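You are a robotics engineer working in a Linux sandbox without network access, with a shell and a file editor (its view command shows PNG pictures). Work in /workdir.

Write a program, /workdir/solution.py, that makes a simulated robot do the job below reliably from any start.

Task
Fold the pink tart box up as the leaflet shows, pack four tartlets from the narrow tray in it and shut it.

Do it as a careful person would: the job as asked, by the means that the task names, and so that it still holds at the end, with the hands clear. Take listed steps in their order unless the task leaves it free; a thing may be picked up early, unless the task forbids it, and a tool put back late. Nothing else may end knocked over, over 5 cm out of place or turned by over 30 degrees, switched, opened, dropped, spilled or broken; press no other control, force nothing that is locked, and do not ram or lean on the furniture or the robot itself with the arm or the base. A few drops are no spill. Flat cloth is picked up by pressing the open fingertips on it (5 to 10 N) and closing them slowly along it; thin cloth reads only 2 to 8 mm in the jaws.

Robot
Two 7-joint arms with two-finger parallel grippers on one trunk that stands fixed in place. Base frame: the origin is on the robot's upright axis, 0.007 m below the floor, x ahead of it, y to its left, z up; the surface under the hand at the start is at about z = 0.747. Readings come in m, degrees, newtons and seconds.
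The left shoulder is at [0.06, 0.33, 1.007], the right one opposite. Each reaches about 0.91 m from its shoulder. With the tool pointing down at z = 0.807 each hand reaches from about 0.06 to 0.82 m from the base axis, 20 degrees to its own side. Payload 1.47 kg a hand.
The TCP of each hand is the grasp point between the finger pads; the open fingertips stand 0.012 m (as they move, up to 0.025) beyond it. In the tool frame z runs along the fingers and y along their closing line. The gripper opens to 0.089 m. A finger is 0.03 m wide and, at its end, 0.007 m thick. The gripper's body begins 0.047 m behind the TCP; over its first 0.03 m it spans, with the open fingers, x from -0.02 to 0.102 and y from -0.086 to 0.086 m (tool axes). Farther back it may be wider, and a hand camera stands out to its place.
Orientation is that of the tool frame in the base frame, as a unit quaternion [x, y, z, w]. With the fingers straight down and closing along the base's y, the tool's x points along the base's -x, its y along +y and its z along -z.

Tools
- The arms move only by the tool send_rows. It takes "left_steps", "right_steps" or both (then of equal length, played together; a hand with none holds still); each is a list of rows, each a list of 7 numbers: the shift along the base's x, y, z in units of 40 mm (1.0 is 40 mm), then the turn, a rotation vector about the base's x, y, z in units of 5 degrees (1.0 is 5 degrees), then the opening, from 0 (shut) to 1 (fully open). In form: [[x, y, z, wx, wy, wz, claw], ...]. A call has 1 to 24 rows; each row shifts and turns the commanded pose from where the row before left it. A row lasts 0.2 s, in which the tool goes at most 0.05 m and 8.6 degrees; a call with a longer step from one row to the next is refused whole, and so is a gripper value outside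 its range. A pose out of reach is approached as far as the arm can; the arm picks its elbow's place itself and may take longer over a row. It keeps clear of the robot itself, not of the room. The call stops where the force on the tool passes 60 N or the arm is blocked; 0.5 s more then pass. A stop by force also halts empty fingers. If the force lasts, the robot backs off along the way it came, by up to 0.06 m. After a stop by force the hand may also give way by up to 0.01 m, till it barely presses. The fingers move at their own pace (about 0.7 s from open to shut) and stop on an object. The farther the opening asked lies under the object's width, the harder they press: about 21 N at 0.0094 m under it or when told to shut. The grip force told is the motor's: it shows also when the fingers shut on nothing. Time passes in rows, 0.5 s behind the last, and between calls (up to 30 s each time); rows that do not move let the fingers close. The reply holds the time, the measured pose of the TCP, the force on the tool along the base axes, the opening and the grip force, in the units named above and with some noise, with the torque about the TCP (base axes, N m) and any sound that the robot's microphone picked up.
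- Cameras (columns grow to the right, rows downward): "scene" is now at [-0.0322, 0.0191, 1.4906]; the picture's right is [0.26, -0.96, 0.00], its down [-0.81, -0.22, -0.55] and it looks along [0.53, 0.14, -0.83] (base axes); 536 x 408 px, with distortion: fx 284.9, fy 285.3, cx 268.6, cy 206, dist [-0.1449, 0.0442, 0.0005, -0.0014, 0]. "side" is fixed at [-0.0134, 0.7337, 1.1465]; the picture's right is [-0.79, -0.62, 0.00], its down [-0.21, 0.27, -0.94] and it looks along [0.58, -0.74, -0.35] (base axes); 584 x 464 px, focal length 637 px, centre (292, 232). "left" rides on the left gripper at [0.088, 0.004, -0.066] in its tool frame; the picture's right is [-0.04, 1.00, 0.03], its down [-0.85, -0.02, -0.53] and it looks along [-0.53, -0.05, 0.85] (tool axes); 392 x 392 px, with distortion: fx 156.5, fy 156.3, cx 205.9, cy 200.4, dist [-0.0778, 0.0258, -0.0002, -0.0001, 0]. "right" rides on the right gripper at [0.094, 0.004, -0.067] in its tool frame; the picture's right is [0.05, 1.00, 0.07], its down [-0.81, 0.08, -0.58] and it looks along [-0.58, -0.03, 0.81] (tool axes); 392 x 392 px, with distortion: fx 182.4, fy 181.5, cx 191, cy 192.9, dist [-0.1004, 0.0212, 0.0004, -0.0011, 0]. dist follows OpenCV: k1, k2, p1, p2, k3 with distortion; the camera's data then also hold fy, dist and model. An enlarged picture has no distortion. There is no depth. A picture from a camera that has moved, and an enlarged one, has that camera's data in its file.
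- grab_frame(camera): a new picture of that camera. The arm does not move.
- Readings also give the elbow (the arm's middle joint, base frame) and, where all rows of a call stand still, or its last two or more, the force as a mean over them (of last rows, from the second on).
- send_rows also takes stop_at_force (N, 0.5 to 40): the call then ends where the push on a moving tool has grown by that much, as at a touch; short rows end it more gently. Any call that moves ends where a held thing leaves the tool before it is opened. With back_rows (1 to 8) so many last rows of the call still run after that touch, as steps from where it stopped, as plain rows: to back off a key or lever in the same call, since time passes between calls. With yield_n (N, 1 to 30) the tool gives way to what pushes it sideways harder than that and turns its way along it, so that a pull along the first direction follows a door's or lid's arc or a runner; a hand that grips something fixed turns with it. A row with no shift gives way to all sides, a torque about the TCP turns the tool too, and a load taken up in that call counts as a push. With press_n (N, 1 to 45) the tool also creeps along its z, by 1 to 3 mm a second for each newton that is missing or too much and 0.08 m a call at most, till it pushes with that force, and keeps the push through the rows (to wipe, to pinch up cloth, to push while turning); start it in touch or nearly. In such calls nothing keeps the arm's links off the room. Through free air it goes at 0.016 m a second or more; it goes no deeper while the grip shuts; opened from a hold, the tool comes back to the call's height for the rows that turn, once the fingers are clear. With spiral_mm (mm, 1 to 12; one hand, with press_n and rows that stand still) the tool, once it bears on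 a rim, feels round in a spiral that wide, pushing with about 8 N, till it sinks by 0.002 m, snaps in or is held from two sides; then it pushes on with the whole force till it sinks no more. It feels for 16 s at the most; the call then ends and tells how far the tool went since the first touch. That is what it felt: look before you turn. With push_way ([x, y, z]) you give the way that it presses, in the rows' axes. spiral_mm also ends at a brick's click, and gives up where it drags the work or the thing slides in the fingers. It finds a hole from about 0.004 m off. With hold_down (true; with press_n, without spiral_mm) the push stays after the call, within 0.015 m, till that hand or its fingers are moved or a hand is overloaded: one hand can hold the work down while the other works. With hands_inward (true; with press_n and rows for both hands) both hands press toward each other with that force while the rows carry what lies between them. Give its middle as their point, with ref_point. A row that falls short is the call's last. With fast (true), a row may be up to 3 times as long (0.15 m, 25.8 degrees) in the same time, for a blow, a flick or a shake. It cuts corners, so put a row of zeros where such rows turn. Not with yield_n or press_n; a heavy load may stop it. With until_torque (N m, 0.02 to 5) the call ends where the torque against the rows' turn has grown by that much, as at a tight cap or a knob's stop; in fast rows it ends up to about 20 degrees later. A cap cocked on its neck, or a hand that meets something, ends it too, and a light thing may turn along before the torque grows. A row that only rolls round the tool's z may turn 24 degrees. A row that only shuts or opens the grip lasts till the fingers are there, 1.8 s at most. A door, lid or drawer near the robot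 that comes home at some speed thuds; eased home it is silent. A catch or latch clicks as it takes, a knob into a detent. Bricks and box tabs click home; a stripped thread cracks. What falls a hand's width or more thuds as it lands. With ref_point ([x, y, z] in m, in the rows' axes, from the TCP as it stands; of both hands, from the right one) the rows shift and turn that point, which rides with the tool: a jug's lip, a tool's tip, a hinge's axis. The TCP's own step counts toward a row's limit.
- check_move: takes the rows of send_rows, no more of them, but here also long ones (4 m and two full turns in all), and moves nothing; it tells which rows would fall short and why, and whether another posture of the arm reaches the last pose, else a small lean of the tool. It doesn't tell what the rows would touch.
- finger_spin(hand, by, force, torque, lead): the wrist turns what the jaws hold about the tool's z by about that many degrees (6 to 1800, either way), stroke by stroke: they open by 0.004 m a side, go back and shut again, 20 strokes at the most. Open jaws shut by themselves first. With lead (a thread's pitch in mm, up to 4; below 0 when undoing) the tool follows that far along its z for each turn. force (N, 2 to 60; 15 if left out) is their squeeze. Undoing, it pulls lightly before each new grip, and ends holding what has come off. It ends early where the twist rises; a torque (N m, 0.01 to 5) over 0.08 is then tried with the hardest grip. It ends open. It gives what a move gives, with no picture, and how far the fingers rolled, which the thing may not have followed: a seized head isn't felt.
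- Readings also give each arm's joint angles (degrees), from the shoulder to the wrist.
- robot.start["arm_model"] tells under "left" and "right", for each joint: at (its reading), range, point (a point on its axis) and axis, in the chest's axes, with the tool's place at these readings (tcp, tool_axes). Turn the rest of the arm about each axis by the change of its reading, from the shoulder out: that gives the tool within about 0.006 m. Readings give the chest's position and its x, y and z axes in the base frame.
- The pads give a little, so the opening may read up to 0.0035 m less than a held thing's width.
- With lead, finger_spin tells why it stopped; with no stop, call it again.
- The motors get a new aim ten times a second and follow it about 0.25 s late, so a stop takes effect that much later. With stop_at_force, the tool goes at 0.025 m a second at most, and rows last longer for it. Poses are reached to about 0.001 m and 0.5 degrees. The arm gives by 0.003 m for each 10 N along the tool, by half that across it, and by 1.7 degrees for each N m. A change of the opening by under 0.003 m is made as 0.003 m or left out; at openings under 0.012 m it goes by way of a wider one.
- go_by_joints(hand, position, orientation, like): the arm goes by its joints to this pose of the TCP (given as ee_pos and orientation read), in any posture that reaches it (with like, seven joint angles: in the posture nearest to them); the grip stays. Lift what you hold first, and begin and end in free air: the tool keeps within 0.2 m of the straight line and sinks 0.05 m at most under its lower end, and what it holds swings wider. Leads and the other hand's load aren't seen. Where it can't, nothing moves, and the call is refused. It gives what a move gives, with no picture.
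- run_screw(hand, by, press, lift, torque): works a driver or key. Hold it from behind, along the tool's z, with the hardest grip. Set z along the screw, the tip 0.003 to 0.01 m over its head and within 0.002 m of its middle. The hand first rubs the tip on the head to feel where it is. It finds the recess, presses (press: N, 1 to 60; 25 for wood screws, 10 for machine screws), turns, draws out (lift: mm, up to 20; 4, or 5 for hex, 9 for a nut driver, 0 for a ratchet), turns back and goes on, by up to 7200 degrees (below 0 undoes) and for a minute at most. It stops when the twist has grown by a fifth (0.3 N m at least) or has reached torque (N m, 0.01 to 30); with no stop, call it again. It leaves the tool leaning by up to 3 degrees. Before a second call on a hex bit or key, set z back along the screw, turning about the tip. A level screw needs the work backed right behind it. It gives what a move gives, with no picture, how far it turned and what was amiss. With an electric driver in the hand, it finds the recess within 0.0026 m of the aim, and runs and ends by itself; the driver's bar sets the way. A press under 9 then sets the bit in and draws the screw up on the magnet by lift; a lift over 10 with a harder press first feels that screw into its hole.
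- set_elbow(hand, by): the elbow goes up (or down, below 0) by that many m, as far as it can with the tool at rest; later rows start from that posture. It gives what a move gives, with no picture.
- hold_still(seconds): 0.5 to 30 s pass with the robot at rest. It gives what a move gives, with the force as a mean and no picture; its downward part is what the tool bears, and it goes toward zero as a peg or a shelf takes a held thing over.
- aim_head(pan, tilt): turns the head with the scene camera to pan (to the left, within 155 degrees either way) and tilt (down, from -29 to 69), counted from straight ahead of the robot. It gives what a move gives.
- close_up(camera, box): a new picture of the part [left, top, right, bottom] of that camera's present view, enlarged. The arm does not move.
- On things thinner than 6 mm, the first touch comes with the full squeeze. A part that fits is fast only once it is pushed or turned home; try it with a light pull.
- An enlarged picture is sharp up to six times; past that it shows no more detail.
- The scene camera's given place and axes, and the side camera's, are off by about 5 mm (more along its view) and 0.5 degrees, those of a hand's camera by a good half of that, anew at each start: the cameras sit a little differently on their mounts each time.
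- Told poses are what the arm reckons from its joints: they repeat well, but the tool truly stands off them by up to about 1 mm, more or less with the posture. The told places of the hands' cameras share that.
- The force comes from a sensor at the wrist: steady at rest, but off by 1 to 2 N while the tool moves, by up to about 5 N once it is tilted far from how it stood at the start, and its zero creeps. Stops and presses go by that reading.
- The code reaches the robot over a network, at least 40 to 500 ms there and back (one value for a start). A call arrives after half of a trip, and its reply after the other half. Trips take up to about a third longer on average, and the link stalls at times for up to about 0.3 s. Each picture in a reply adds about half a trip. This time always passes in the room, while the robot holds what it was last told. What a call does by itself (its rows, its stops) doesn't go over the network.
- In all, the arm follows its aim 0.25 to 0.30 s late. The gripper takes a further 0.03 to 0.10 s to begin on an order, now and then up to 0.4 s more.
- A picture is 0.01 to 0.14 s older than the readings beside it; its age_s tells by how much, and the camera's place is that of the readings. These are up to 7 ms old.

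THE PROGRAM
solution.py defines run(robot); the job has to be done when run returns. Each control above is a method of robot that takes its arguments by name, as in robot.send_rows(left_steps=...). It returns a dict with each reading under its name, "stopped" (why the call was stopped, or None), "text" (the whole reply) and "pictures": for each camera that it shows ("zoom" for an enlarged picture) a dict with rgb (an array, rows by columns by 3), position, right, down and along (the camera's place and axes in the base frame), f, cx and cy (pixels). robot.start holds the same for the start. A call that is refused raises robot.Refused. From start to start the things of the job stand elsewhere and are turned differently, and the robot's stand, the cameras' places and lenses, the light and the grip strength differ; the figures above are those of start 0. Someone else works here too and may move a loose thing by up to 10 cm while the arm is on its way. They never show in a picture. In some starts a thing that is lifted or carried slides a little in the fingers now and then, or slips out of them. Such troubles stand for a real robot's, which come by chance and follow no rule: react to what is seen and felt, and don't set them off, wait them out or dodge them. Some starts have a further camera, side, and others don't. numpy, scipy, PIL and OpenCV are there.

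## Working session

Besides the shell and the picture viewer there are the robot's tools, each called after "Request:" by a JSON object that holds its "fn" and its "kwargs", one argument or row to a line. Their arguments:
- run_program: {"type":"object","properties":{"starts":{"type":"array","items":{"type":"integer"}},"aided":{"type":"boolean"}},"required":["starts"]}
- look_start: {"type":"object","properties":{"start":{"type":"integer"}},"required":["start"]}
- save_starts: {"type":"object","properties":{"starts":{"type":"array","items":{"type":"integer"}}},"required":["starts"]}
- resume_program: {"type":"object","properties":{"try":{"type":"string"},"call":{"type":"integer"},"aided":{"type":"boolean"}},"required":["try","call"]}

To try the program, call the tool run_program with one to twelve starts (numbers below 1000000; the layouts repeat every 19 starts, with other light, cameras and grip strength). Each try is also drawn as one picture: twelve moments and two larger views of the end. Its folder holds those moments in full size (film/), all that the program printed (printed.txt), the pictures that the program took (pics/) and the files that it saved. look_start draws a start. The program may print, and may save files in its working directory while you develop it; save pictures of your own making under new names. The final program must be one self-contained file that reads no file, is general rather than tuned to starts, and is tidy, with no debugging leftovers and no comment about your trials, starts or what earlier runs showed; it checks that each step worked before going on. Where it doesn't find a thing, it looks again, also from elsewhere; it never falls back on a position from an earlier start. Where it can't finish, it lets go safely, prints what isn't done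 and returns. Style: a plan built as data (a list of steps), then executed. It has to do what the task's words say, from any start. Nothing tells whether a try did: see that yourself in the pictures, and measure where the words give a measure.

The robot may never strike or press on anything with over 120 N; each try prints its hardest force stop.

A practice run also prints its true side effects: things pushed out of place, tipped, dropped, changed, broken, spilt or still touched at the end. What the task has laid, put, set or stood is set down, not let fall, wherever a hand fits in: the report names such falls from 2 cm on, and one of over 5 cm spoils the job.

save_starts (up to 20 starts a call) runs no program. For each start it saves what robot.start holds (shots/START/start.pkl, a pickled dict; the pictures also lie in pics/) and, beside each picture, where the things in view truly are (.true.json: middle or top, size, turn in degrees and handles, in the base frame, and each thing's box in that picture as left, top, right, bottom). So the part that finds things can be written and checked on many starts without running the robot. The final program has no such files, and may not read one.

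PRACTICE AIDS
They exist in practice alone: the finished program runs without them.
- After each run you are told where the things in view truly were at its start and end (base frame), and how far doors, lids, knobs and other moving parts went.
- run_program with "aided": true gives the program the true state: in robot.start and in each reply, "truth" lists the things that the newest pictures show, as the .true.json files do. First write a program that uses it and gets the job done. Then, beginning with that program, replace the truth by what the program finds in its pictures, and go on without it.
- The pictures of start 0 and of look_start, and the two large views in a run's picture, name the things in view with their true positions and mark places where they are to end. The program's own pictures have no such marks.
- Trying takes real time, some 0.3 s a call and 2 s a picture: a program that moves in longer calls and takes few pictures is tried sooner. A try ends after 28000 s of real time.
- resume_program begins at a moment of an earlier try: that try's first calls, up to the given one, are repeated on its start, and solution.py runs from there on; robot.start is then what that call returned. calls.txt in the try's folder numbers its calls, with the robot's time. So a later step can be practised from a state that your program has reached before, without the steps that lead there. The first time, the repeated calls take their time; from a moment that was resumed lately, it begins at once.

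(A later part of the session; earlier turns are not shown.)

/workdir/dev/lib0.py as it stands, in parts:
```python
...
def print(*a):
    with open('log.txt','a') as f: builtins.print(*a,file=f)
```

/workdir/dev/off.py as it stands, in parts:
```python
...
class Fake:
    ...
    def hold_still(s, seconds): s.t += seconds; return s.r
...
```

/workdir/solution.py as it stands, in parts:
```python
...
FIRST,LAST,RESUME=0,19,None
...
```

```bash
cd /workdir && cat src/f_strokes.py
```

```text
# ---------------------------------------------------------------- strokes

ABOVE = 85.0    # fingertips at this height pass over the standing walls
SET = 4.0       # seconds that a crease needs to take a fold


def finger(frame, at, attitude, width, spot=(0, 0), **more):
    """The waypoint that puts a spot (tool x, y) of the fingers' end at a place in the frame."""
    return Way(frame @ shift(*at) @ attitude @ DOWN @ shift(-spot[0], -spot[1], -tip(width)), width, **more)


def arc(radius, angle, along=0.0):
    """A point on the outer face of a panel, in its crease's frame."""
    return vec(radius * cos(angle) + CARD / 2 * sin(angle), along, radius * sin(angle) - CARD / 2 * cos(angle))


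def pin(box, lean, x, y, width=OPEN, force=24.0, height=0.0):
    """Press the box onto the table with spread fingers, leaning toward the lid's end or away."""
    def way(z, **more):
        return finger(box.frame(), (x, y, z), turn(x=-lean), width, (PAD * np.sign(lean), 0), **more)

    return [way(ABOVE), way(height + 20, pace=SLOW * 2),
            way(height + CARD / 2 - 0.45 * force, pace=CREEP * 2, push=Push(-force * UP, 2 + force / 12, ease=True))]


def let_go(way, width=40.0):
    """Open the jaws and draw the fingers back."""
    free = Way(way.pose, width)
    return [free, free, Way(way.pose @ shift(z=-65), width)]


def tow(box, panel, goal):
    """Pinch a standing side and slide the box by it to where the goal lies."""
    angle = box.angle[panel]

    def way(part, radius, width, lift=0.0, **more):
        there = Box(box.middle + part * (goal.middle - box.middle), box.yaw + part * (goal.yaw - box.yaw))
        return finger(there.crease(panel), (radius * cos(angle), 0, radius * sin(angle) + lift),
                      turn(y=90 - angle), width, **more)

    ways = [way(0, ABOVE, 50), way(0, 30, 50), way(0, 30, 0, pace=CREEP)]
    ways += [way(part, 30, 0, 3, pace=SLOW) for part in np.linspace(0, 1, 9)]
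    ways.append(way(1, 30, 0, wait=0.5))
    return ways + let_go(ways[-1])


def pad_corner(frame, at, toward, width, tilt=2.0, **more):
    """The waypoint that leads with one corner of the outer finger's pad."""
    attitude = turn(x=-13 * toward) @ turn(z=9 * toward) @ turn(y=tilt)
    return finger(frame, at, attitude, width, (PAD * toward, width / 2), **more)


def peel(frame, reach, along, toward, width=OPEN, force=5.5):
    """Break the crease of a flat panel: the corner of a pad catches its edge and leads it up."""
    def way(angle, out, up=0.0, **more):
        return pad_corner(frame, arc(reach + out, angle, along) + up * UP, toward, width, **more)

    bite = 0.65 * force
    ways = [way(0, 5, ABOVE), way(0, 5, 10), way(0, 5, -1.5, pace=CREEP, push=Push(-3.6 * UP, 1.0)),
            way(0, -bite, -1.5, pace=CREEP / 2, push=Push(-force * frame[:3, 0] - 1.3 * UP, 1.0, ease=True))]
    ways += [way(angle, -bite * np.interp(angle, (20, 45), (1, 0.7))) for angle in np.linspace(3, 45, 11)]
    ways[-1] = ways[-1]._replace(wait=SET / 2)
    return ways + [way(45, 9)]


def scoop(frame, reach, along, toward, begin, until, width=OPEN):
    """Get a pad under the edge of a panel that stands a little off the table, and raise it."""
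    def way(angle, out=0.0, up=0.0):
        at = arc(reach, angle, along) + vec(out, 0, up - np.interp(angle, (35, 75), (9, 17)))
        return pad_corner(frame, at, toward, width, tilt=5)

    return [way(begin, 8, 30), way(begin, 7)] + [way(angle) for angle in np.linspace(begin, until, 9)]


def fold_up(box, panel, peak, along, toward, width=OPEN):
    """Take a panel off the table and bend it past upright, so that it springs back to there."""
    frame, reach, now = box.crease(panel), length(panel), box.angle[panel]

    def way(at, **more):
        return pad_corner(frame, at, toward, width, **more)

    ways = scoop(frame, reach, along, toward, np.clip(now - 20, 14, 60), 85, width)
    ways = (peel(frame, reach, along, toward, width) if now < 18 else [moved(ways[0], 50 * UP)]) + ways
    ways += [way(arc(reach - 15, angle, along)) for angle in np.linspace(95, peak, 6)]
    ways[-1] = ways[-1]._replace(wait=SET)
    ways += [way(arc(reach - 13, angle, along)) for angle in np.linspace(peak, 80, 4)[1:]]
    return ways + [way(vec(10, along, ABOVE))]


def swing_ear(box, panel, peak, yaw):
    """Sweep an ear round its crease with the shut fingers."""
    x, y = (1 if "near" in panel else -1), (1 if "back" in panel else -1)

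    def way(angle, height=12, **more):
        at = x * (HALF_X - 45 * sin(angle)), y * (87.7 + 45 * cos(angle)), height
        return finger(box.frame(), at, turn(z=yaw), 0, **more)

    last = peak - 21
    ways = [way(-60, ABOVE)] + [way(angle) for angle in np.linspace(-60, last, 11)]
    ways[-1] = ways[-1]._replace(wait=SET)
    ways += [way(last - back) for back in (20, 40, 60)]
    return ways + [way(last - 60, ABOVE)]


def raise_wall(box, wall, span, reach, toward, course):
    """Stand up the panel at the wall's far end, pinch it, and lift the wall by it.

    The course lists the wall's angle, the slope of the pinched panel and how long to stay so.
    """
    frame = box.crease(wall)

    def way(angle, slope, width=0.0, **more):
        at = vec(span * cos(angle), 0, span * sin(angle)) + arc(reach - 22, slope)
        return finger(frame, at, turn(y=90 - slope), width, (0, width / 2 + CARD / 2), **more)

    ways = peel(frame @ shift(span), reach, PAD * toward, toward, 50)
    ways += scoop(frame @ shift(span), reach, PAD * toward, toward, 14, 80, 50)
    ways += [way(0, 85, 50), way(0, 85, 20, pace=CREEP), way(0, 85, pace=CREEP / 2)]
    for before, (*after, wait) in zip([(0, 85)] + course, course):
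        ways += [way(*state) for state in np.linspace(before[:2], after, 9)[1:]]
        ways[-1] = ways[-1]._replace(wait=wait)
    return ways + let_go(ways[-1])


def roll_over(box):
    """One fingertip holds the front wall upright, the other leads the inner wall over the ears."""
    frame = box.crease("front wall")

    def way(angle, slope, radius, pace=SLOW):
        outer = arc(radius, angle)
        inner = arc(WALL, angle) + arc(4, angle + 90) + arc(np.interp(slope, (146, 230), (33, 44)), slope)
        x, _, z = inner - outer
        width = np.hypot(x, z)
        return finger(frame, outer, turn(y=heading((-x, z))), width, (0, width / 2), pace=pace)

    first = way(70, 138, 45)
    ways = [moved(first, place(frame, (x, 0, z)) - frame[:3, 3]) for x, z in ((60, 40), (60, 0))]
    ways += [first, way(80, 142, 44), way(88, 146, 43)]
    ways += [way(88, slope, radius, CREEP) for slope, radius
             in ((163, 42), (180, 40), (195, 36), (210, 30), (225, 25), (238, 21))]
    return ways + squeeze(box)


def squeeze(box):
    """Shut the jaws on the double wall; rolling them lifts the tabs over, pushing down seats them."""
    def way(lean, apart, x, z=17, width=0.0, **more):
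        pose = finger(box.crease("front wall"), (x, 0, z), turn(y=lean), apart, (0, apart / 2)).pose
        return Way(pose, width, CREEP / 2, **more)

    ways = [way(-10, 30, 7.5, width=30), way(-10, 25, 7.5), way(-7, 20, 5.5), way(-4, 14, 3.5),
            way(-1, 9, 1.5), way(2, 7, 0.8), way(0, 6, 0.8), way(0, 6, 0.8, 4, wait=0.5),
            way(0, 6, 0.8, 5, 10), way(0, 6, 0.8, 10, 20)]
    return ways + let_go(ways[-1], 30)


def stand_lid(box, wing, lean):
    """Pinch a standing wing and swing lid and back wall up by it, so that they stay off the table."""
    out = 1 if "near" in wing else -1

    def way(angle, width=0.0, **more):
        frame = box.folded({"back wall": angle, "lid": 0.0}).frame(wing)
        return finger(frame, (24, 105 * out, 0), turn(y=90) @ turn(x=-lean * out), width, **more)

    ways = [way(0, 40), way(0, pace=CREEP)] + [way(angle) for angle in np.linspace(0, 90, 10)]
    ways[-1] = ways[-1]._replace(wait=SET)
    ways += [way(angle) for angle in np.linspace(80, 40, 5)]
    return let_go(ways[0])[-1:] + ways + let_go(ways[-1])


def lead_lid(box):
    """Lead the lid over from behind and press it down, with the second finger behind the back wall."""
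    frame = box.crease("back wall")

    def lift(wall, slope, lean, radius=150.0, width=0.0, off=0.0):
        at = arc(WALL, wall) + arc(radius, slope) + arc(off, slope - 90)
        return finger(frame, at, turn(y=lean), width, (0, -width / 2 - THICK), pace=SLOW)

    def lower(slope, off=0.0, pace=CREEP / 2, **more):
        behind = arc(36, 90) + vec(2 + off, 0, 0)
        x, _, z = arc(WALL, 90) + arc(68, slope) - behind
        width = np.hypot(x, z)
        return finger(frame, behind, turn(y=heading((-x, z))), width, (0, width / 2), pace=pace, **more)

    now = box.angle["back wall"], box.angle["back wall"] + box.angle["lid"]
    over = [moved(lift(*now, 25, 195, off=30), 40 * UP), lift(*now, 25, 195, off=30), lift(*now, 25, off=30)]
    over += [lift(*state) for state in np.linspace((*now, 25), (88, max(115, now[1]), 38), 5)]
    over += [lift(89, max(138, now[1]), 38, 78, 80), lower(148, 4, CREEP), lower(157, 1, CREEP)]
    free = lower(180, 7)
    return over, [lower(164), lower(171)], [lower(178), lower(183.5, wait=SET), moved(free, 3 * UP), moved(free, 70 * UP)]


def tuck_flap(box):
    """Keep the box from sliding while the lid comes over, then bend the flap in behind the front wall."""
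    def way(y, z, lean=12.0, **more):
        return finger(box.frame(), (0, y, z), turn(x=lean) @ turn(z=180), 0, (-PAD, 0), **more)

    return ([way(-110, ABOVE, 40), way(-105, 40, 40), way(-91.5, 40, 40, pace=CREEP)],
            [way(-130, 45, 40), way(-130, 72), way(-100, 71, pace=CREEP), way(-88, 64, pace=CREEP), way(-75, 61, pace=CREEP)],
            [way(-95, 63, pace=CREEP), way(-170, 150)])


def carry(tartlet, grip, slot, yaw, pitch, table):
    """The fingertips' way from over a tartlet to over its place in the box, kept low outside it."""
    def way(at, height, part, pace=SLOW * 2):
        attitude = turn(z=grip + part * (yaw - grip)) @ turn(x=pitch)
        return finger(shift(*at[:2], table + 19), (0, 0, height), attitude @ shift(z=-8 + abs(pitch) / 8), 50, pace=pace)

    before = slot + unit(tartlet - slot) * min(190, np.linalg.norm(tartlet - slot))
    return [way(tartlet, 85, 0), way(tartlet, 35, 0), way(tartlet, 0, 0, CREEP), way(tartlet, 28, 0, CREEP * 2),
            way(before, 62, 0.5), way(slot, 62, 1), way(slot, 8, 1), way(slot, -2.5, 1, CREEP / 2), way(slot, 85, 1)]
```

```bash
cd /workdir && cat src/g_job.py src/h_plan.py; cat build.py; ls dev; cat dev/glue.py; cat all.sh cl.sh
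```

```text
# ---------------------------------------------------------------- the job

SLOTS = 35.0 * np.array([(-1, 1, 0), (-1, -1, 0), (1, 1, 0), (1, -1, 0)])


def as_balls(points, radius):
    return np.column_stack([points, np.full(len(points), radius)])


def apart(points, others):
    """How far each point lies from the nearest of the others, seen from above."""
    return np.linalg.norm(points[:, None, :2] - others[None, :, :2], axis=2).min(axis=1, initial=1e3)


class Job:
    """Carries out the steps of the plan."""

    def __init__(self, robot):
        self.rig = Rig(robot)
        self.eyes = Eyes(self.rig)
        self.box = Box((450, 0, TABLE), 180)
        self.around = self.tartlets = np.zeros((0, 3))
        self.pinned = None      # where the holder presses, and its way out

    # ------------------------------------------------------------ seeing

    def look(self, unsure=(), learn=False):
        """Update the box from new pictures; tells how far it has moved."""
        before, self.box = self.box, self.eyes.follow(self.box, unsure, learn)
        self.rig.table = self.box.middle[2] - CARD / 2
        self.rig.wall = min(self.rig.wall, RIM.points(self.box)[:, 1].min() - 20)
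        self.rig.things = np.vstack([as_balls(self.around, 4), as_balls(self.tartlets - 15 * UP, 27)])
        self.rig.card = as_balls(self.box.raised_points(), 0)
        return self.box.distance(before)

    def confirm(self):
        """Look once more before touching: the box may have been moved while the arms were on their way."""
        if self.look() > 20:
            raise Moved("the box has been moved")

    def expect(self, angles, unsure=None):
        self.box = self.box.folded(angles)
        self.look(tuple(angles) if unsure is None else unsure)

    # ------------------------------------------------------------ handling

    def release(self):
        hand, self.rig.holder = self.rig.holder, None
        if hand:
            hand.go([moved(hand.way, 14 * UP)._replace(pace=CREEP), self.pinned[1]])

    def bring(self, hand, strokes):
        """Bring one hand to the start of one of the strokes, with the other out of the way."""
        self.release()
        other = self.rig.other(hand)
        self.rig.park(other)
        options = self.rig.options(hand, strokes)
        return self.rig.reach(hand, [o for o in options if gap(o.balls, other.balls).min() > 0])

    def alone(self, hand, strokes):
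        option = self.bring(hand, strokes)
        self.confirm()
        hand.perform(ways_of(option.make, option.flip))

    def bring_both(self, pairs):
        """Bring the hands to the best pair of options (hand, its option, the helping hand's option)."""
        def cost(pair):
            _, work, help_ = pair
            room = min(gap(work.balls, help_.balls[-1]).min(), gap(work.balls[[0, -1], None], help_.balls).min())
            return work.cost + help_.cost + crowding(room)

        pairs = list(pairs)
        costs = np.array([cost(pair) for pair in pairs])
        for i in np.argsort(costs)[:min(6, np.isfinite(costs).sum())]:
            (hand, work, help_), rig = pairs[i], self.rig
            log("pairs", round(float(costs[i]), 1), hand.name, help_.make.__defaults__, help_.joints.round(), work.joints.round(), "gap", gap(work.balls, help_.balls[-1]).min().round())  #DEV
            self.release()
            try:
                rig.reach(rig.other(hand), [help_])
                rig.holder = rig.other(hand)
                rig.reach(hand, [work])
                return pairs[i]
            except NoWay:
                continue
            finally:
                rig.holder = None
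        raise NoWay("the hands do not both fit at the box")

    def together(self, *ways):
        """One hand does a stroke while the other pins the box; a way is (hand, strokes, spot to pin)."""
        rig, pairs, spots = self.rig, [], {}
        for hand, strokes, spot in ways:
            holder, options = rig.other(hand), rig.options(hand, strokes)[:24]
            if rig.holder is holder and self.pinned[0] == spot:
                costs = np.array([o.cost + crowding(gap(o.balls, holder.balls).min()) for o in options])
                for i in np.argsort(costs)[:min(3, np.isfinite(costs).sum())]:
                    if rig.travel(hand, options[i]):
                        self.confirm()
                        return hand.perform(ways_of(options[i].make, options[i].flip))
            pins = [lambda lean=lean * hand.side, spot=spot: pin(self.box, lean, *spot) for lean in (30, 20, 40, 12)]
            pairs += product([hand], options, rig.options(holder, pins)[:24])
            spots[hand] = spot
        hand, work, help_ = self.bring_both(pairs)
        self.confirm()
        press = ways_of(help_.make, help_.flip)
        rig.holder, self.pinned = rig.other(hand), (spots[hand], press[0])
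        rig.holder.perform(press)
        self.confirm()
        return hand.perform(ways_of(work.make, work.flip))

    # ------------------------------------------------------------ the steps

    def survey(self):
        """Find the box and all else on the table, and calibrate the cameras on the flat blank."""
        rig = self.rig

        def pose_hands(across, attitude):
            for hand in rig.hands:
                way = Way(shift(380, across * hand.side, rig.table + 250) @ attitude(hand.side) @ DOWN, 0)
                rig.reach(hand, [o for o in rig.options(hand, [lambda: [way]]) if not o.flip])
            self.look(learn=True)

        self.box = self.eyes.find(self.box)
        self.look(learn=True)
        pose_hands(150, lambda side: turn(y=-20) @ turn(z=90))
        self.around = self.eyes.scan(self.box)
        self.look(learn=True)
        pose_hands(190, lambda side: turn(z=90 - 90 * side))
        self.alone(rig.right, [lambda: pin(self.box, 15, 0, 0, force=6)])
        self.box = self.eyes.touched(self.box, place(rig.right.pose, (0, 0, tip(OPEN)))[2] - PAD * sin(15))
        rig.right.go([moved(rig.right.way, 120 * UP)])
        self.look(learn=True)
        self.tartlets = self.eyes.tartlets()

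    def free_place(self):
        """The nearest place at which the fingers have room all round the blank and both arms reach it."""
        low = np.vstack([as_balls(self.around[self.around[:, 2] < self.rig.table + 50], 0), as_balls(self.tartlets, 62)])
        low[:, 2] = self.box.middle[2]

        def room(box):
            return gap(as_balls(RIM.points(box)[::3], 0), low)

        def cost(box):
            (x, y, _), askew = box.middle, (box.yaw - 2) % 360 - 180
            return (3 * max(0, 45 - room(box)) + 0.5 * abs(x - 510) + 0.2 * abs(y + 20) + 3 * abs(askew)
                    + 0.05 * box.distance(self.box))

        turned = (182 - self.box.yaw + 180) % 360 - 180
        moves = [vec(x, y, 0, turned + yaw) for x, y, yaw
                 in product(range(-120, 161, 14), range(-100, 241, 20), (-8, -4, 0, 4, 8))]
        least = min(8, room(self.box) - 2)
        for move in sorted(moves, key=lambda move: cost(self.box.changed(move))):
            if all(room(self.box.changed(part * move)) > least for part in np.linspace(0.1, 1, 7)):
                return self.box.changed(move)
        return self.box

    def make_room(self):
        goal = self.free_place()
        if self.box.distance(goal) > 30:
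            self.alone(self.rig.right, [lambda: tow(self.box, "near side", goal)])
            self.box = goal
            self.look()
        return self.box.distance(goal) <= 30

    def side(self, panel):
        out = 1 if "near" in panel else -1
        self.together(*[(hand, [lambda to=-out * hand.side: fold_up(self.box, panel, 157, 50 * to, to)],
                         (-14 * out, 60 * hand.side, 56)) for hand in self.rig.hands])
        self.expect({panel: 87, **{ear: -12 for ear in PANELS if PANELS[ear].parent == panel}}, [panel])
        return self.box.angle[panel] > 75

    def ear(self, panel):
        hand, y = (self.rig.right, -60) if "back" in panel else (self.rig.left, 35)
        self.together((hand, [lambda yaw=yaw: swing_ear(self.box, panel, 150, yaw) for yaw in (0, 90, 45, -45)],
                       (0, y)))
        self.expect({panel: 85})
        return self.box.angle[panel] > 60

    def front_wall(self):
        course = [(88, 100, SET), (8, 118, SET), (42, 102, 0)]
        self.together((self.rig.left, [lambda to=to: raise_wall(self.box, "front wall", WALL, 56.5, to, course)
                                       for to in (1, -1)], (0, 35)))
        self.expect({"front wall": 40, "wall top": 30, "inner wall": 30})
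        return self.box.angle["front wall"] > 20

    def inner_wall(self):
        self.rig.heard = ""
        self.together((self.rig.left, [lambda: roll_over(self.box)], (0, 35)))
        self.expect({"front wall": 90, "wall top": 88, "inner wall": 92, "near side": 89, "far side": 89,
                     "near front ear": 90, "far front ear": 90}, ())
        return "click" in self.rig.heard

    def back_wall(self):
        course = [(92, 100, 0.5), (0, 75, 0)]
        self.together((self.rig.right, [lambda to=to: raise_wall(self.box, "back wall", WALL + LID, 48, to, course)
                                        for to in (-1, 1)], (0, -30)))
        self.expect({"flap": 35})
        return self.box.angle["flap"] > 15

    def wing(self, panel):
        out = 1 if "near" in panel else -1
        self.together(
            (self.rig.right, [lambda: fold_up(self.box.laid_open(), panel, 165, 143 * out, out)], (-20 * out, 178, 75)),
            (self.rig.left, [lambda: fold_up(self.box.laid_open(), panel, 165, 64 * out, -out)], (-20 * out, 290, 75)))
        self.expect({panel: 94})
        return self.box.angle[panel] > 84

    def flap(self):
        self.together((self.rig.right, [lambda to=to: fold_up(self.box.laid_open(), "flap", 112, PAD * to, to, 30)
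                                        for to in (-1, 1)], (0, -30)))
        self.expect({"flap": 63})
        return self.box.angle["flap"] > 48

    def lid(self):
        self.together((self.rig.right, [lambda wing=wing, lean=lean: stand_lid(self.box, wing, lean)
                                        for lean in (35, 25) for wing in ("near wing", "far wing")], (0, -45)))
        self.expect({"back wall": 31})
        return self.box.angle["back wall"] > 18

    def packed(self):
        """Which of the four places in the box hold a tartlet."""
        return apart(place(self.box.frame(), SLOTS), self.tartlets) < 13

    def pack(self, count):
        hand = self.rig.left
        self.release()
        self.rig.park(self.rig.right)
        self.rig.park(hand)
        self.tartlets = self.eyes.tartlets()
        self.look()
        slot = SLOTS[np.argmin(self.packed())]
        loose = self.tartlets[apart(self.tartlets, place(self.box.frame(), SLOTS)) >= 13]
        if not len(loose):
            raise Trouble("no further tartlet is to be seen")
        tartlet = loose[np.argmax(loose[:, 0])]
        option = self.bring(hand, [
            lambda pitch=pitch: carry(tartlet, 90, place(self.box.frame(), slot),
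                                      self.box.yaw % 360 - 90 + 45 * np.sign(slot[0] * slot[1]), pitch, self.rig.table)
            for pitch in (0, -12, -24)])
        self.confirm()
        seen = self.eyes.tartlets(hand)
        log("tartlet", tartlet, seen)  #DEV
        if apart(tartlet[None], seen)[0] > 15:
            raise Moved("the tartlet has been moved")
        tartlet = seen[np.argmin(apart(seen, tartlet[None]))]
        ways = ways_of(option.make, option.flip)
        hand.go([way._replace(width=72) for way in ways[:3]])
        width = hand.grip_gently()
        hand.go([way._replace(width=width) for way in ways[3:-1]])
        log("held", hand.width, hand.reading("finger_force"))  #DEV
        hand.go([way._replace(width=width + 12) for way in (ways[-2], *ways[-2:])])
        self.tartlets = self.eyes.tartlets(hand)
        self.look()
        return self.packed().sum() >= count

    def shut(self):
        left, right = self.rig.hands
        _, lead, _ = self.bring_both(product(
            [right], self.rig.options(right, [lambda: sum(lead_lid(self.box), [])]),
            [o for o in self.rig.options(left, [lambda: sum(tuck_flap(self.box)[:2], [])]) if not o.flip]))
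        self.confirm()
        for guard, ways in zip(tuck_flap(self.box), lead_lid(self.box)):
            left.perform(guard)
            right.perform(flipped(ways) if lead.flip else ways)
        self.expect({"back wall": 90, "lid": 91, "flap": 88, "near back ear": 90, "far back ear": 90}, ["lid", "flap"])
        return self.box.angle["lid"] > 86


PLAN = [
    ("find the blank", Job.survey, ()),
    ("raise the near side", Job.side, ("near side",)),
    ("make room round the blank", Job.make_room, ()),
    ("raise the far side", Job.side, ("far side",)),
    *[(f"turn in the {ear}", Job.ear, (ear,))
      for ear in ("near back ear", "far back ear", "near front ear", "far front ear")],
    ("raise the front wall", Job.front_wall, ()),
    ("lock the inner wall over the ears", Job.inner_wall, ()),
    ("fold the back wall", Job.back_wall, ()),
    ("fold the near wing", Job.wing, ("near wing",)),
    ("fold the far wing", Job.wing, ("far wing",)),
    ("fold the flap", Job.flap, ()),
    ("stand the lid up", Job.lid, ()),
    *[(f"pack tartlet {count}", Job.pack, (count,)) for count in (1, 2, 3, 4)],
    ("shut the lid", Job.shut, ()),
]
"""build.py first last [run] [extra files]  -> solution.py for dev"""
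import sys,glob,base64,pickle,os
first,last=int(sys.argv[1]),int(sys.argv[2])
rest=sys.argv[3:]
res=None
if first>0:
    d=glob.glob(f'runs/{int(rest.pop(0)):03d}_*')[0]; b=open(f'{d}/s{first-1:02d}.pkl','rb').read(); res=base64.b64encode(b).decode()
    print('resume',d[5:],pickle.loads(b)['n'])
src=''.join(open(f).read() for f in sorted(glob.glob('src/*.py')))
src+=open('dev/glue.py').read()
for f in rest: src+=open(f).read()
src+=f'\nFIRST,LAST,RESUME={first},{last},{res!r}\n'+os.environ.get('X','')+'\n'
open('solution.py','w').write(src)
compile(src,'solution.py','exec')
e1.py
e2.py
e3.py
e4.py
glue.py
k1.py
lib0.py
off.py
ortho.npy
truth_eyes.py
v1.py
x.py
x_close.py
import builtins, pickle, base64, time, traceback
from PIL import Image
np.set_printoptions(precision=1, suppress=True, linewidth=200)
def log(*a):
    with open('log.txt', 'a') as f: builtins.print(*a, file=f)
def true_name(n):
    n = n[14:].replace('right', 'near').replace('left', 'far').replace('lid wing', 'wing').replace('lid flap', 'flap')
    return n or 'base'
def true_box(things, box):
    ts = {true_name(t['name']): t for t in things if t['name'].startswith('pink tart box') and true_name(t['name']) in PANELS}
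    for n, t in ts.items():
        if 'now' in t: box.angle[n] = t['now']
    if 'base' in ts:
        box.middle, box.yaw = 1000 * np.array(ts['base']['centre']), ts['base']['yaw'] % 360
        box.tilt = ts['base']['tilt']
    z = Box((0, 0, 0), 0); z.angle = box.angle
    a = np.array([place(z.frame(n), (PANELS[n].outline.max(0) + PANELS[n].outline.min(0)) / 2) for n in ts if 'wing' not in n and n not in ('lid', 'flap')])
    b = np.array([ts[n]['centre'] for n in ts if 'wing' not in n and n not in ('lid', 'flap')]) * 1000
    if len(a) > 3:
        ca, cb = [(p - p.mean(0))[:, :2] @ [1, 1j] for p in (a, b)]
        box.yaw = np.degrees(np.angle(np.vdot(ca, cb))) % 360
        box.middle = (b - place(turn(z=box.yaw), a)).mean(0)
    return box
def short(box):
    return f"{box.middle.round(1)} {box.yaw:.1f} " + ' '.join(''.join(w[0] for w in k.split()) + f'={v:.0f}' for k, v in box.angle.items() if abs(v) > 0.5)
class Spy:
    def __init__(s, r, n): s.r = r; s.n = n; s.start = r.start; s.Refused = r.Refused; s.t = 0; s.peak = 0; s.seen = []
    def __getattr__(s, k):
        def f(**kw):
            s.n += 1
            try: r = getattr(s.r, k)(**kw)
            except s.r.Refused as e:
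                log('  REFUSED', k, e); raise
            t0, s.t = s.t, r.get('t', s.t)
            if k in ('close_up', 'grab_frame'): s.seen = s.seen[-2:] + [r.get('truth', [])]
            for m in re.findall(r'[^\n]{0,50}(?:click|thud|sound|crack|snap)[^\n]{0,60}', r.get('text', '')): log('  !', s.n, m)
            if r.get('stopped'): log('  STOP', r['stopped'])
            if 'left_ft_force' in r:
                with open('calls_log.txt', 'a') as fl:
                    builtins.print(s.n, k, len(kw.get('left_steps', kw.get('right_steps', []))), 'L' if 'left_steps' in kw or kw.get('hand') == 'left' else 'R', f'{s.t - t0:.1f}', *[x for h in ('left', 'right') for x in ((1000 * np.array(r[h + '_ee_pos'])).round(1), np.array(r[h + '_ft_force']), round(1000 * r[h + '_gripper_width'], 1))], file=fl)
            return r
        return f
def snap(job, name, cam='side', at=(0, 60, 40), rad=260):
    if cam not in START_CAM:
        Image.fromarray(job.eyes.close_up(place(job.box.frame(), [at]), rad).rgb).save(name + '.png'); return dict(truth=job.rig.robot.seen[-1])
    c = START_CAM[cam]; p = place(job.box.frame(), at) / 1000 - c['position']; z = p @ c['along']
    u, v, k = c['cx'] + c['f'] * (p @ c['right']) / z, c['cy'] + c['f'] * (p @ c['down']) / z, rad / 1000 / z * c['f']; H, W = c['shape']
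    r = job.rig.robot.close_up(camera=cam, box=[int(max(0, u - k)), int(max(0, v - k * H / W)), int(min(W, u + k)), int(min(H, v + k * H / W))])
    Image.fromarray(r['pictures']['zoom']['rgb']).save(name + '.png')
    return r
TRACE, TRACING, SHOTS = [], [], []
_go, _perform = Hand.go, Hand.perform
def traced_go(self, ways):
    if not (TRACING and getattr(self, 'busy', 0)): return _go(self, ways)
    job = TRACING[0]
    for w in ways:
        _go(self, [w]); b = true_box(self.rig.reply['truth'], job.box.folded({})); fr = job.box.frame()
        log('  ', self.rig.robot.n, self.name[0], place(np.linalg.inv(fr) @ self.pose, (0, 0, tip(self.width))).round(), f'w{self.width:.0f}', (fr[:3, :3].T @ (self.force - self.tare)).round(1), short(b))
        if SHOTS: snap(job, f'a{self.rig.robot.n:04d}', *SHOTS)
def traced_perform(self, ways):
    self.busy = len(ways) > 3
    try: return _perform(self, ways)
    finally: self.busy = 0
Hand.go, Hand.perform = traced_go, traced_perform
def hsnap(job, name, hand, at, rad):
    c = job.rig.robot.grab_frame(camera=hand)['pictures'][hand]; p = place(job.box.frame(), at) / 1000 - c['position']; z = p @ c['along']
    x, y = (p @ c['right']) / z, (p @ c['down']) / z; q = 1 + c['dist'][0] * (x * x + y * y)
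    u, v, k = c['cx'] + c['f'] * x * q, c['cy'] + c['f'] * y * q, rad / 1000 / z * c['f']; H, W = c['rgb'].shape[:2]
    r = job.rig.robot.close_up(camera=hand, box=[int(max(0, u - k)), int(max(0, v - k)), int(min(W, u + k)), int(min(H, v + k))])
    Image.fromarray(r['pictures']['zoom']['rgb']).save(name + '.png')
def say(job, h, tag=''):
    b = true_box(job.rig.reply['truth'], job.box.folded({})); fr = job.box.frame()
    log(tag, job.rig.robot.n, place(np.linalg.inv(fr) @ h.pose, (0, 0, tip(h.width))).round(1), f'w{h.width:.1f} g{h.reading("finger_force"):.0f}', (fr[:3, :3].T @ (h.force - h.tare)).round(1), short(b))
def like(h, w): return w if w.pose[:3, 0] @ h.way.pose[:3, 0] > 0 else flipped([w])[0]
STEP, TRUE = [0], [None]
def thin(v): return {k: x for k, x in v.__dict__.items() if k not in ('pink', 'yellow')}
def thick(d):
    v = View(dict(rgb=d['rgb'], position=(0, 0, 0), right=(1, 0, 0), down=(0, 1, 0), along=(0, 0, 1), f=1, cx=0, cy=0), 0, None); v.__dict__.update(d); return v
def record(eyes, views, guess, box, unsure, share):
    spy = eyes.rig.robot; things = sum(spy.seen, []); tb = true_box(things, box.folded({})) if things else box
    pk = lambda b: (b.middle.copy(), b.yaw, dict(b.angle))
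    pickle.dump(dict(views=[thin(v) for v in views], guess=pk(guess), box=pk(box), true=pk(tb), unsure=unsure, step=STEP[0], things=things, errors=eyes.errors), open(f'look{spy.n:04d}.pkl', 'wb'))
    e = np.r_[box.middle - tb.middle, (box.yaw - tb.yaw + 180) % 360 - 180]
    off = ' '.join(''.join(w[0] for w in k.split()) + f'={v:.0f}/{tb.angle[k]:.0f}' for k, v in box.angle.items() if abs(v - tb.angle[k]) > 5 or k in unsure)
    if unsure or np.abs(e).max() > 2 or share < 0.8: log(f'  look {spy.n} {share:.2f}', e, off)
    if CHEAT: box.angle.update({k: tb.angle[k] for k in unsure})
CHEAT = False
if 'do_step' not in globals():
    def do_step(job, name, act, args):
        for attempt in range(2):
            try:
                r = act(job, *args)
                if r is None or r: return True
            except Trouble as e:
                log('TROUBLE', e)
                if not isinstance(e, Moved): raise
        return False
def state(job):
    rig = job.rig
    return dict(box=(job.box.middle, job.box.yaw, job.box.angle), job={k: v for k, v in job.__dict__.items() if k not in ('rig', 'eyes', 'box', 'pinned')},
                held=rig.holder and (rig.holder.name, job.pinned[0], tuple(job.pinned[1][:2])), eyes={k: v for k, v in job.eyes.__dict__.items() if k not in ('rig', 'wide')}, wide=thin(job.eyes.wide),
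                rig={k: rig.__dict__[k] for k in ('table', 'things', 'card', 'wall')}, ways=[tuple(h.way[:2]) for h in (rig.left, rig.right)], model=MODEL, cam=START_CAM, reply={k: v for k, v in rig.reply.items() if k not in ('pictures', 'truth')}, n=rig.robot.n)
def run(robot):
    global MODEL, START_CAM
    st = RESUME and pickle.loads(base64.b64decode(RESUME))
    MODEL = st['model'] if st else robot.start['arm_model']; robot.start['arm_model'] = MODEL
    START_CAM = st['cam'] if st else {k: {**{a: b for a, b in c.items() if a != 'rgb'}, 'shape': c['rgb'].shape[:2]} for k, c in robot.start['pictures'].items()}
    spy = Spy(robot, st['n'] if st else 0)
    if st:
        spy.start = spy.hold_still(seconds=0.5); spy.start['arm_model'] = MODEL
    job = Job(spy); rig = job.rig
    if st:
        job.box = Box(*st['box'][:2]); job.box.angle = st['box'][2]; job.__dict__.update(st['job']); job.eyes.__dict__.update(st['eyes']); rig.__dict__.update(st['rig']); job.eyes.wide = thick(st['wide'])
        rig.left.way, rig.right.way = [Way(*w) for w in st['ways']]
        if st['held']: rig.holder, job.pinned = getattr(rig, st['held'][0]), (st['held'][1], Way(*st['held'][2]))
    t0 = time.time()
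    try:
        for i, (name, act, args) in list(enumerate(PLAN))[FIRST:LAST + 1]:
            TRACING[:] = [job] if i in TRACE else []
            STEP[0] = i; ok = do_step(job, name, act, args); TRACING.clear()
            snap(job, f'a{i:02d}')
            log(f'== {i} {name} {ok} t={spy.t:.0f} real={time.time() - t0:.0f} call={spy.n}', short(job.box))
            pickle.dump(state(job), open(f's{i:02d}.pkl', 'wb'))
            if not ok: break
        if 'extra' in globals(): extra(job)
    except Exception:
        log(traceback.format_exc()[-900:]); snap(job, 'a99')
N=${1:-$(ls -d runs/* | tail -1 | cut -c6-8)}
for r in $(ls -dv runs/${N}_start${S:-*}); do echo "#### $r"; grep -vE "${G:-^pairs|^grip|STOP.*left the tool}" $r/log.txt | sed -E 's/  +/ /g; s/\[ /[/g; s/ \]/]/g; s/(^==.*\] [0-9.]+) .*/\1/' | cut -c1-${W:-170} | tail -${T:-80}; done
R=$(ls -d runs/* | tail -1); awk -v a=${1:-0} -v b=${2:-9999} '$1>=a && $1<=b' $R/calls_log.txt | sed 's/  */ /g; s/send_rows/r/; s/go_by_joints 0/J/; s/hold_still 0 R/H/; s/\[ /[/g; s/ \]/]/g' | cut -c1-150
```

```bash
cd /workdir && ls runs | tail -4; cat runs/048_start12/log.txt | cut -c1-200; sed 's/  */ /g; s/send_rows/r/; s/go_by_joints 0/J/; s/hold_still 0 R/H/; s/\[ /[/g; s/ \]/]/g' runs/048_start12/calls_log.txt | tail -42; cat dev/off.py; cat ed.py
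```

```text
047_start14
047_start7
048_start12
048_start8
  look 7 1.00 [-4.1  1.3  2.7 -0. ] 
  look 14 1.00 [-2.4  1.2 -0.  -0. ] 
  look 37 1.00 [-2.3  1.2 -0.1  0. ] 
== 0 find the blank True t=55 real=66 call=55 [ 527.1 -194.   740.4] 184.9 
pairs 0.9 left (20, (-14, 60, 56)) [  2.  14.   1. 121.  27.  49.  69.] [ 51.  28.   2. 104.   7.  36. 133.] gap 27.0
TROUBLE the left hand did not feel what it should touch
d, [lambda to=-out * hand.side: fold_up(self.box, panel, 157, 50 * to, to)],
    ~~~~~~~~~~~~~^^^^^^^^^^^^^^^^^^^^^^^^^^^^^^^^^^^^^^^^^^^^^^^^^^^^^^^^^^^^^^^^^^^^^^^^^^^^^^^^^^^
                     (-14 * out, 60 * hand.side, 56)) for hand in self.rig.hands])
                     ^^^^^^^^^^^^^^^^^^^^^^^^^^^^^^^^^^^^^^^^^^^^^^^^^^^^^^^^^^^^^
  File "solution.py", line 1192, in together
    return hand.perform(ways_of(work.make, work.flip))
           ~~~~~~~~~~~~^^^^^^^^^^^^^^^^^^^^^^^^^^^^^^^
  File "solution.py", line 1430, in traced_perform
    try: return _perform(self, ways)
                ~~~~~~~~^^^^^^^^^^^^
  File "solution.py", line 411, in perform
    self.feel(way.push)
    ~~~~~~~~~^^^^^^^^^^
  File "solution.py", line 390, in feel
    raise Trouble(f"the {self.name} hand did not feel what it should touch")
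<run_path>.Trouble: the left hand did not feel what it should touch

1 aim_head 0 R 1.2 [433.5 162.6 1054.7] [0.1 -0.1 0.] 88.8 [477.9 -136.1 1009.2] [0. 0. 0.] 88.8
3 aim_head 0 R 2.1 [433.5 162.6 1054.7] [0.2 0. -0.1] 88.8 [477.9 -136.1 1009.2] [0. 0. 0.] 88.8
8 J L 3.6 [379.5 149.6 991.5] [0.2 0. 0.2] 88.8 [477.9 -136.1 1009.2] [0. -0.1 -0.1] 88.8
9 r 1 L 1.7 [379.7 149.9 991.9] [0.3 0. 0.4] 0.0 [477.9 -136.1 1009.2] [0. -0.1 -0.1] 88.8
10 J R 1.7 [379.6 149.7 991.8] [0.3 0. 0.3] 0.0 [379.6 -149.5 991.1] [-0.3 -0.1 -0.6] 88.8
11 r 1 R 1.6 [379.7 149.9 991.9] [0.5 -0.1 0.2] 0.0 [379.8 -150.2 991.4] [-0.4 -0.4 -0.4] 0.0
16 r 1 L 2.6 [379.7 175.3 991.9] [0.5 0.3 0.2] 0.0 [379.8 -150.3 991.4] [-0.4 -0.2 -0.4] 0.0
17 H 1.2 [379.9 175.2 992.] [0.4 0. 0.2] 0.0 [379.8 -150.3 991.4] [-0.5 -0.4 -0.3] 0.0
19 r 1 L 1.4 [379.4 199.7 992.] [0.2 0.1 0.] 0.0 [379.8 -150.3 991.4] [-0.3 -0.2 -0.5] 0.0
20 H 1.2 [379.6 200. 992.] [0.2 -0.2 0.2] 0.0 [379.8 -150.2 991.4] [-0.5 -0.3 -0.6] 0.0
22 r 1 L 1.3 [379.8 225.5 991.9] [0. 0.2 0.2] 0.0 [379.8 -150.2 991.4] [-0.6 0.1 -0.4] 0.0
23 H 1.3 [379.9 225.3 992.] [0.2 -0.1 0.2] 0.0 [379.8 -150.2 991.4] [-0.5 0. -0.6] 0.0
26 r 1 R 1.7 [379.8 225.4 992.] [0.1 0.3 0.6] 0.0 [379.5 -175.4 991.3] [-0.7 -0.1 -0.3] 0.0
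27 H 1.2 [379.9 225.2 992.1] [0.2 0.1 0.5] 0.0 [379.8 -175.2 991.8] [-0.6 -0.1 -0.3] 0.0
29 r 1 R 1.4 [379.9 225.3 992.1] [0.1 0. 0.5] 0.0 [379.9 -199.7 991.3] [-0.8 -0.3 -0.5] 0.0
30 H 1.2 [379.9 225.2 992.1] [0. 0. 0.5] 0.0 [379.9 -200.5 991.6] [-0.6 -0.3 -0.5] 0.0
32 r 1 R 1.3 [379.9 225.3 992.1] [0.1 -0.1 0.6] 0.0 [380.1 -225.1 991.5] [-0.7 -0.4 -0.5] 0.0
33 H 1.3 [379.9 225.3 992.1] [0.1 0.2 0.6] 0.0 [380.2 -224.8 991.6] [-0.8 -0.1 -0.4] 0.0
38 J L 7.2 [380.5 190.3 989.1] [0.4 0.2 0.3] 0.0 [380.2 -224.9 991.6] [-0.5 -0.2 -0.3] 0.0
39 J R 5.8 [380.5 190.3 989.1] [-0.1 -0.1 0.1] 0.0 [379.8 -189.5 989.4] [-0.2 0. -0.2] 0.0
43 J L 3.6 [330.2 340. 1029.8] [0.1 0.2 -0.1] 0.0 [379.9 -189.8 989.3] [-0.4 0.2 -0.1] 0.0
44 J R 2.0 [330.3 339. 1030.] [0.2 0. -0.3] 0.0 [526. -183.3 840.9] [-0.5 0.2 0.1] 0.0
45 r 1 R 1.6 [330.2 338.9 1030.] [0.3 0.1 -0.4] 0.0 [525.7 -183. 841.1] [-0.6 0.1 0.1] 88.8
49 r 10 R 4.1 [330.1 339. 1030.] [0.1 0.1 -0.3] 0.0 [526.7 -182.6 756.6] [-1.1 -0.2 4.8] 89.2
50 r 3 R 1.4 [330.2 338.9 1030.] [-0.2 0.2 -0.3] 0.0 [524.7 -182.5 873.7] [-0.6 -0.2 0.3] 88.8
56 J R 4.5 [330.2 338.8 1030.] [-0.2 0.2 -0.5] 0.0 [546.2 -246. 850.9] [-0.5 -0.1 0.2] 88.8
57 r 1 R 1.4 [330.2 339. 1030.] [-0.3 0. -0.3] 0.0 [545.9 -245.8 851.] [-0.6 0.1 0.1] 55.9
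58 J L 3.2 [421.3 -170.4 842.5] [0.5 0.1 0.2] 0.0 [545.9 -245.8 851.] [-0.5 0. 0.1] 55.9
59 r 1 L 2.4 [420.9 -171.4 842.6] [0. 0.4 -0.1] 88.8 [545.9 -245.8 851.] [-0.6 0. 0.1] 55.9
63 r 10 R 4.2 [420.7 -171.3 842.9] [0. 0.3 0.2] 88.8 [548.8 -245.7 765.9] [-2.8 0.4 17.9] 57.6
64 r 1 R 1.5 [420.4 -171.1 843.1] [0. 0.4 0.] 88.8 [548.7 -245.7 765.8] [-2.6 0.1 21.7] 57.6
68 r 11 L 4.3 [424.2 -171.2 757.9] [-0.1 1.2 2.4] 88.8 [548.8 -245.7 765.8] [-2.2 0. 21.5] 57.6
69 r 1 L 1.0 [424.2 -171.2 757.8] [0.1 1.2 3.1] 88.8 [548.9 -245.7 765.8] [-2.1 0. 21.4] 57.6
70 r 4 L 1.6 [431.1 -171.2 757.5] [-2.9 -0.3 2.9] 88.8 [548.9 -245.7 765.8] [-2. 0.1 21.4] 57.6
71 r 1 L 1.0 [431.6 -171.3 757.4] [-4. 0.7 2.6] 88.8 [549.1 -245.8 765.8] [-1.4 0.1 21.] 57.6
72 r 1 L 0.9 [434. -170.4 757.6] [-3.3 0.4 1.7] 88.8 [550. -245.8 765.9] [-0.4 0.2 20.3] 57.6
73 r 1 L 1.1 [435.1 -170. 757.7] [-2.9 -0.4 1.2] 88.8 [550.2 -245.8 765.9] [0. 0.2 20.] 57.6
74 r 1 L 1.0 [435.8 -169.9 757.6] [-4.1 0.8 1.7] 88.8 [550.3 -246. 765.8] [0.4 0.2 19.5] 57.6
75 r 1 L 1.0 [436.9 -169.6 757.7] [-3.8 0.1 2.] 88.8 [550.5 -246.1 765.8] [0.7 0. 19.2] 57.6
76 r 1 L 0.9 [437.9 -169.6 757.4] [-4.5 1.1 2.4] 88.8 [550.6 -246.4 765.7] [1.1 -0.2 18.8] 57.6
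"""offline helpers: exec the sources with a kinematic fake robot"""
import glob, pickle, builtins, time
exec(''.join(open(f).read() for f in sorted(glob.glob('/workdir/src/*.py'))))
np.set_printoptions(precision=1, suppress=True, linewidth=200)
log = print
class Fake:
    Refused = RuntimeError
    def __init__(s, n=0):
        s.start = pickle.load(open(f'/workdir/shots/{n}/start.pkl', 'rb')); s.r = dict(s.start); s.t = 0; s.trail = []
        s.arm = {h: Arm(s.start['arm_model'][h], np.round(s.start['chest position'], 3)) for h in ('left', 'right')}
    def put(s, h, q):
        T = s.arm[h].forward(q[None])[0][0]
        s.r = dict(s.r, stopped=None, text='', **{h + '_joint angles': q, h + '_ee_pos': T[:3, 3] / 1000, h + '_orientation': Rotation.from_matrix(T[:3, :3]).as_quat()})
    def send_rows(s, **kw):
        for h in ('left', 'right'):
            for row in kw.get(h + '_steps', []):
                q = np.array(s.r[h + '_joint angles'], float); T = s.arm[h].forward(q[None])[0][0]
                G = turn(*5 * np.array(row[3:6])) @ T; G[:3, 3] = T[:3, 3] + 40 * np.array(row[:3])
                s.put(h, s.arm[h].solve(q[None], G, 20)[0][0]); s.r[h + '_gripper_width'] = row[6] * OPEN / 1000; s.t += .2
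        return s.r
    def go_by_joints(s, hand, like, **kw): s.put(hand, np.array(like)); s.t += 2.5; return s.r
    def hold_still(s, seconds): s.t += seconds; return s.r
Hand.feel = lambda self, push: None

class Still:
    def __init__(s, rig): pass
    def follow(s, box): pass
def load(run, step, start=0):
    global Eyes
    st = pickle.load(open(glob.glob(f'/workdir/runs/{run:03d}_*')[0] + f'/s{step:02d}.pkl', 'rb')); f = Fake(start); keep, Eyes = globals().get('Eyes'), Still
    job = Job(f); Eyes = keep; rig = job.rig; f.r.update(st.get('reply', {})); rig.reply = f.r
    job.box = Box(*st['box'][:2]); job.box.angle = st['box'][2]; job.__dict__.update(st['job']); rig.__dict__.update(st['rig'])
    rig.left.way, rig.right.way = [Way(*w) for w in st['ways']]
    if st['held']: job.held = getattr(rig, st['held'][0]), st['held'][1], Way(*st['held'][2])
    return job, rig, f
def sub(f,*pairs):
    f=f if '/' in f else __import__('glob').glob(f'/workdir/src/{f}*')[0]
    s=open(f).read()
    for a,b in zip(pairs[::2],pairs[1::2]):
        assert s.count(a)==1,(f,s.count(a),a)
        s=s.replace(a,b)
    open(f,'w').write(s)
def fn(f,start,end,new):
    f=f if '/' in f else __import__('glob').glob(f'/workdir/src/{f}*')[0]
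    s=open(f).read(); i=s.index(start); j=s.index(end,i+1) if end else len(s)
    open(f,'w').write(s[:i]+new+s[j:])
```

View /workdir/start0/pics/000_scene.png

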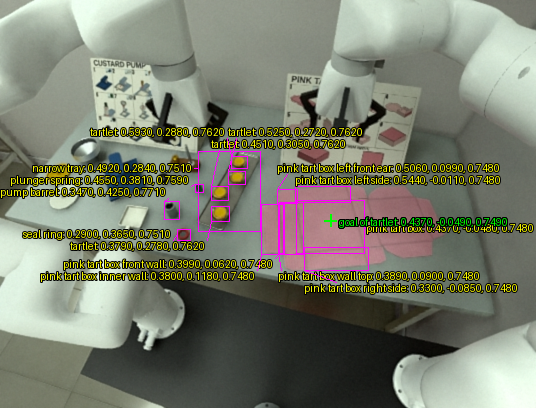

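```bash
cd /workdir && ls runs/048_start12 runs/048_start12/film | head -60; grep -h "tart box" runs/048_start12/*.txt | head; cat runs/048_start12/printed.txt | head
```

```text
runs/048_start12:
a00.png
a99.png
calls.txt
calls_log.txt
film
film.png
log.txt
look0007.pkl
look0014.pkl
look0037.pkl
look0042.pkl
look0048.pkl
look0053.pkl
look0062.pkl
look0067.pkl
pics
printed.txt
s00.pkl
solution.py

runs/048_start12/film:
00_0s.png
01_4s.png
02_9s.png
03_20s.png
04_25s.png
05_36s.png
06_42s.png
07_53s.png
08_59s.png
09_72s.png
10_77s.png
11_85s.png
```

```bash
cd /workdir && cat mont.py | head -20; python3 -c "
from PIL import Image
a=Image.open('runs/048_start12/film/09_72s.png');b=Image.open('runs/048_start12/film/11_85s.png');print(a.size)
c=Image.new('RGB',(a.size[0]*2,a.size[1]));c.paste(a,(0,0));c.paste(b,(a.size[0],0));c.save('v/m.png')"
```

```text
import sys
from PIL import Image, ImageDraw
def mont(files,out,cols=3,h=None):
    ims=[Image.open(f).convert('RGB') for f in files]
    if h: ims=[i.resize((int(i.width*h/i.height),h),Image.LANCZOS) for i in ims]
    W=max(i.width for i in ims);H=max(i.height for i in ims)
    im=Image.new('RGB',(W*min(cols,len(ims)),H*((len(ims)+cols-1)//cols)))
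    for k,i in enumerate(ims):
        ImageDraw.Draw(i).text((3,3),files[k].split('/')[-1][:-4],fill='yellow')
        im.paste(i,(W*(k%cols),H*(k//cols)))
    im.save(out); print(im.size)
if __name__=='__main__':
    mont(sys.argv[4:],sys.argv[1],int(sys.argv[2]),int(sys.argv[3]))
(640, 400)
```

View /workdir/v/m.png

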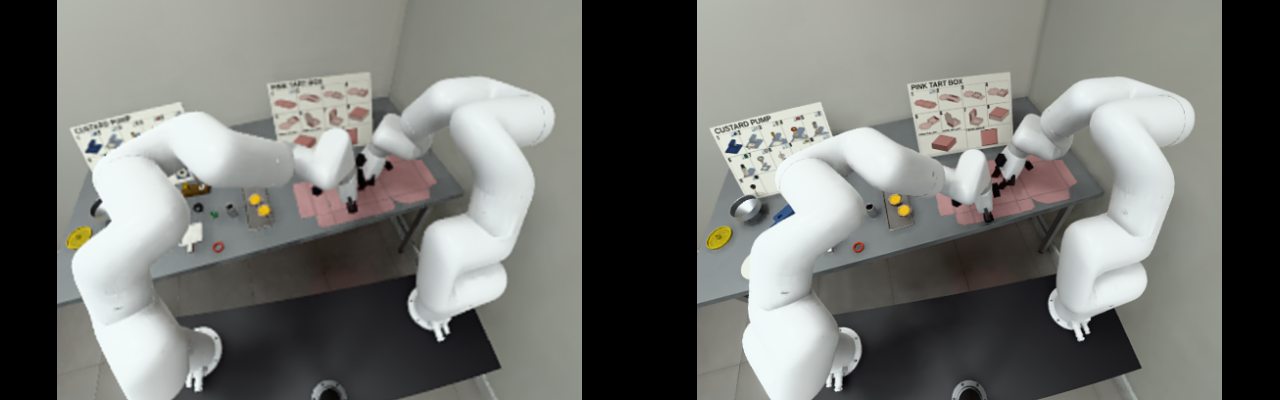

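```bash
cd /workdir && cat > build.py <<'EOF'
"""build.py first last [run[:start]] [extra files]  -> solution.py for dev"""
import sys,glob,base64,pickle,os
first,last=int(sys.argv[1]),int(sys.argv[2])
rest=sys.argv[3:]
res=None
if first>0:
    r,_,s=rest.pop(0).partition(':')
    d=glob.glob(f'runs/{int(r):03d}_*start{s or "*"}')[0]; b=open(f'{d}/s{first-1:02d}.pkl','rb').read(); res=base64.b64encode(b).decode()
    print('resume',d[5:],pickle.loads(b)['n'])
src=''.join(open(f).read() for f in sorted(glob.glob('src/*.py')))
src+=open('dev/glue.py').read()
for f in rest: src+=open(f).read()
src+=f'\nFIRST,LAST,RESUME={first},{last},{res!r}\n'+os.environ.get('X','')+'\n'
open('solution.py','w').write(src)
compile(src,'solution.py','exec')
EOF
cat > /tmp/t.py <<'EOF'
import numpy as np
def run(robot):
    for i in range(4):
        r = robot.hold_still(seconds=1.0)
        b=[t for t in r['truth'] if t['name']=='pink tart box'][0]
        print(r['left_ft_force'], r['right_ft_force'], r['right_wrist_torque'], r['right_orientation'], b['centre'], b['yaw'])
EOF
cp /tmp/t.py solution.py; ls runs | sed -n '40,48p'
```

```text
041_start0
042_start0
043_start0
044_start0
045_start0
046_start0
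047_start12
047_start13
047_start14
```

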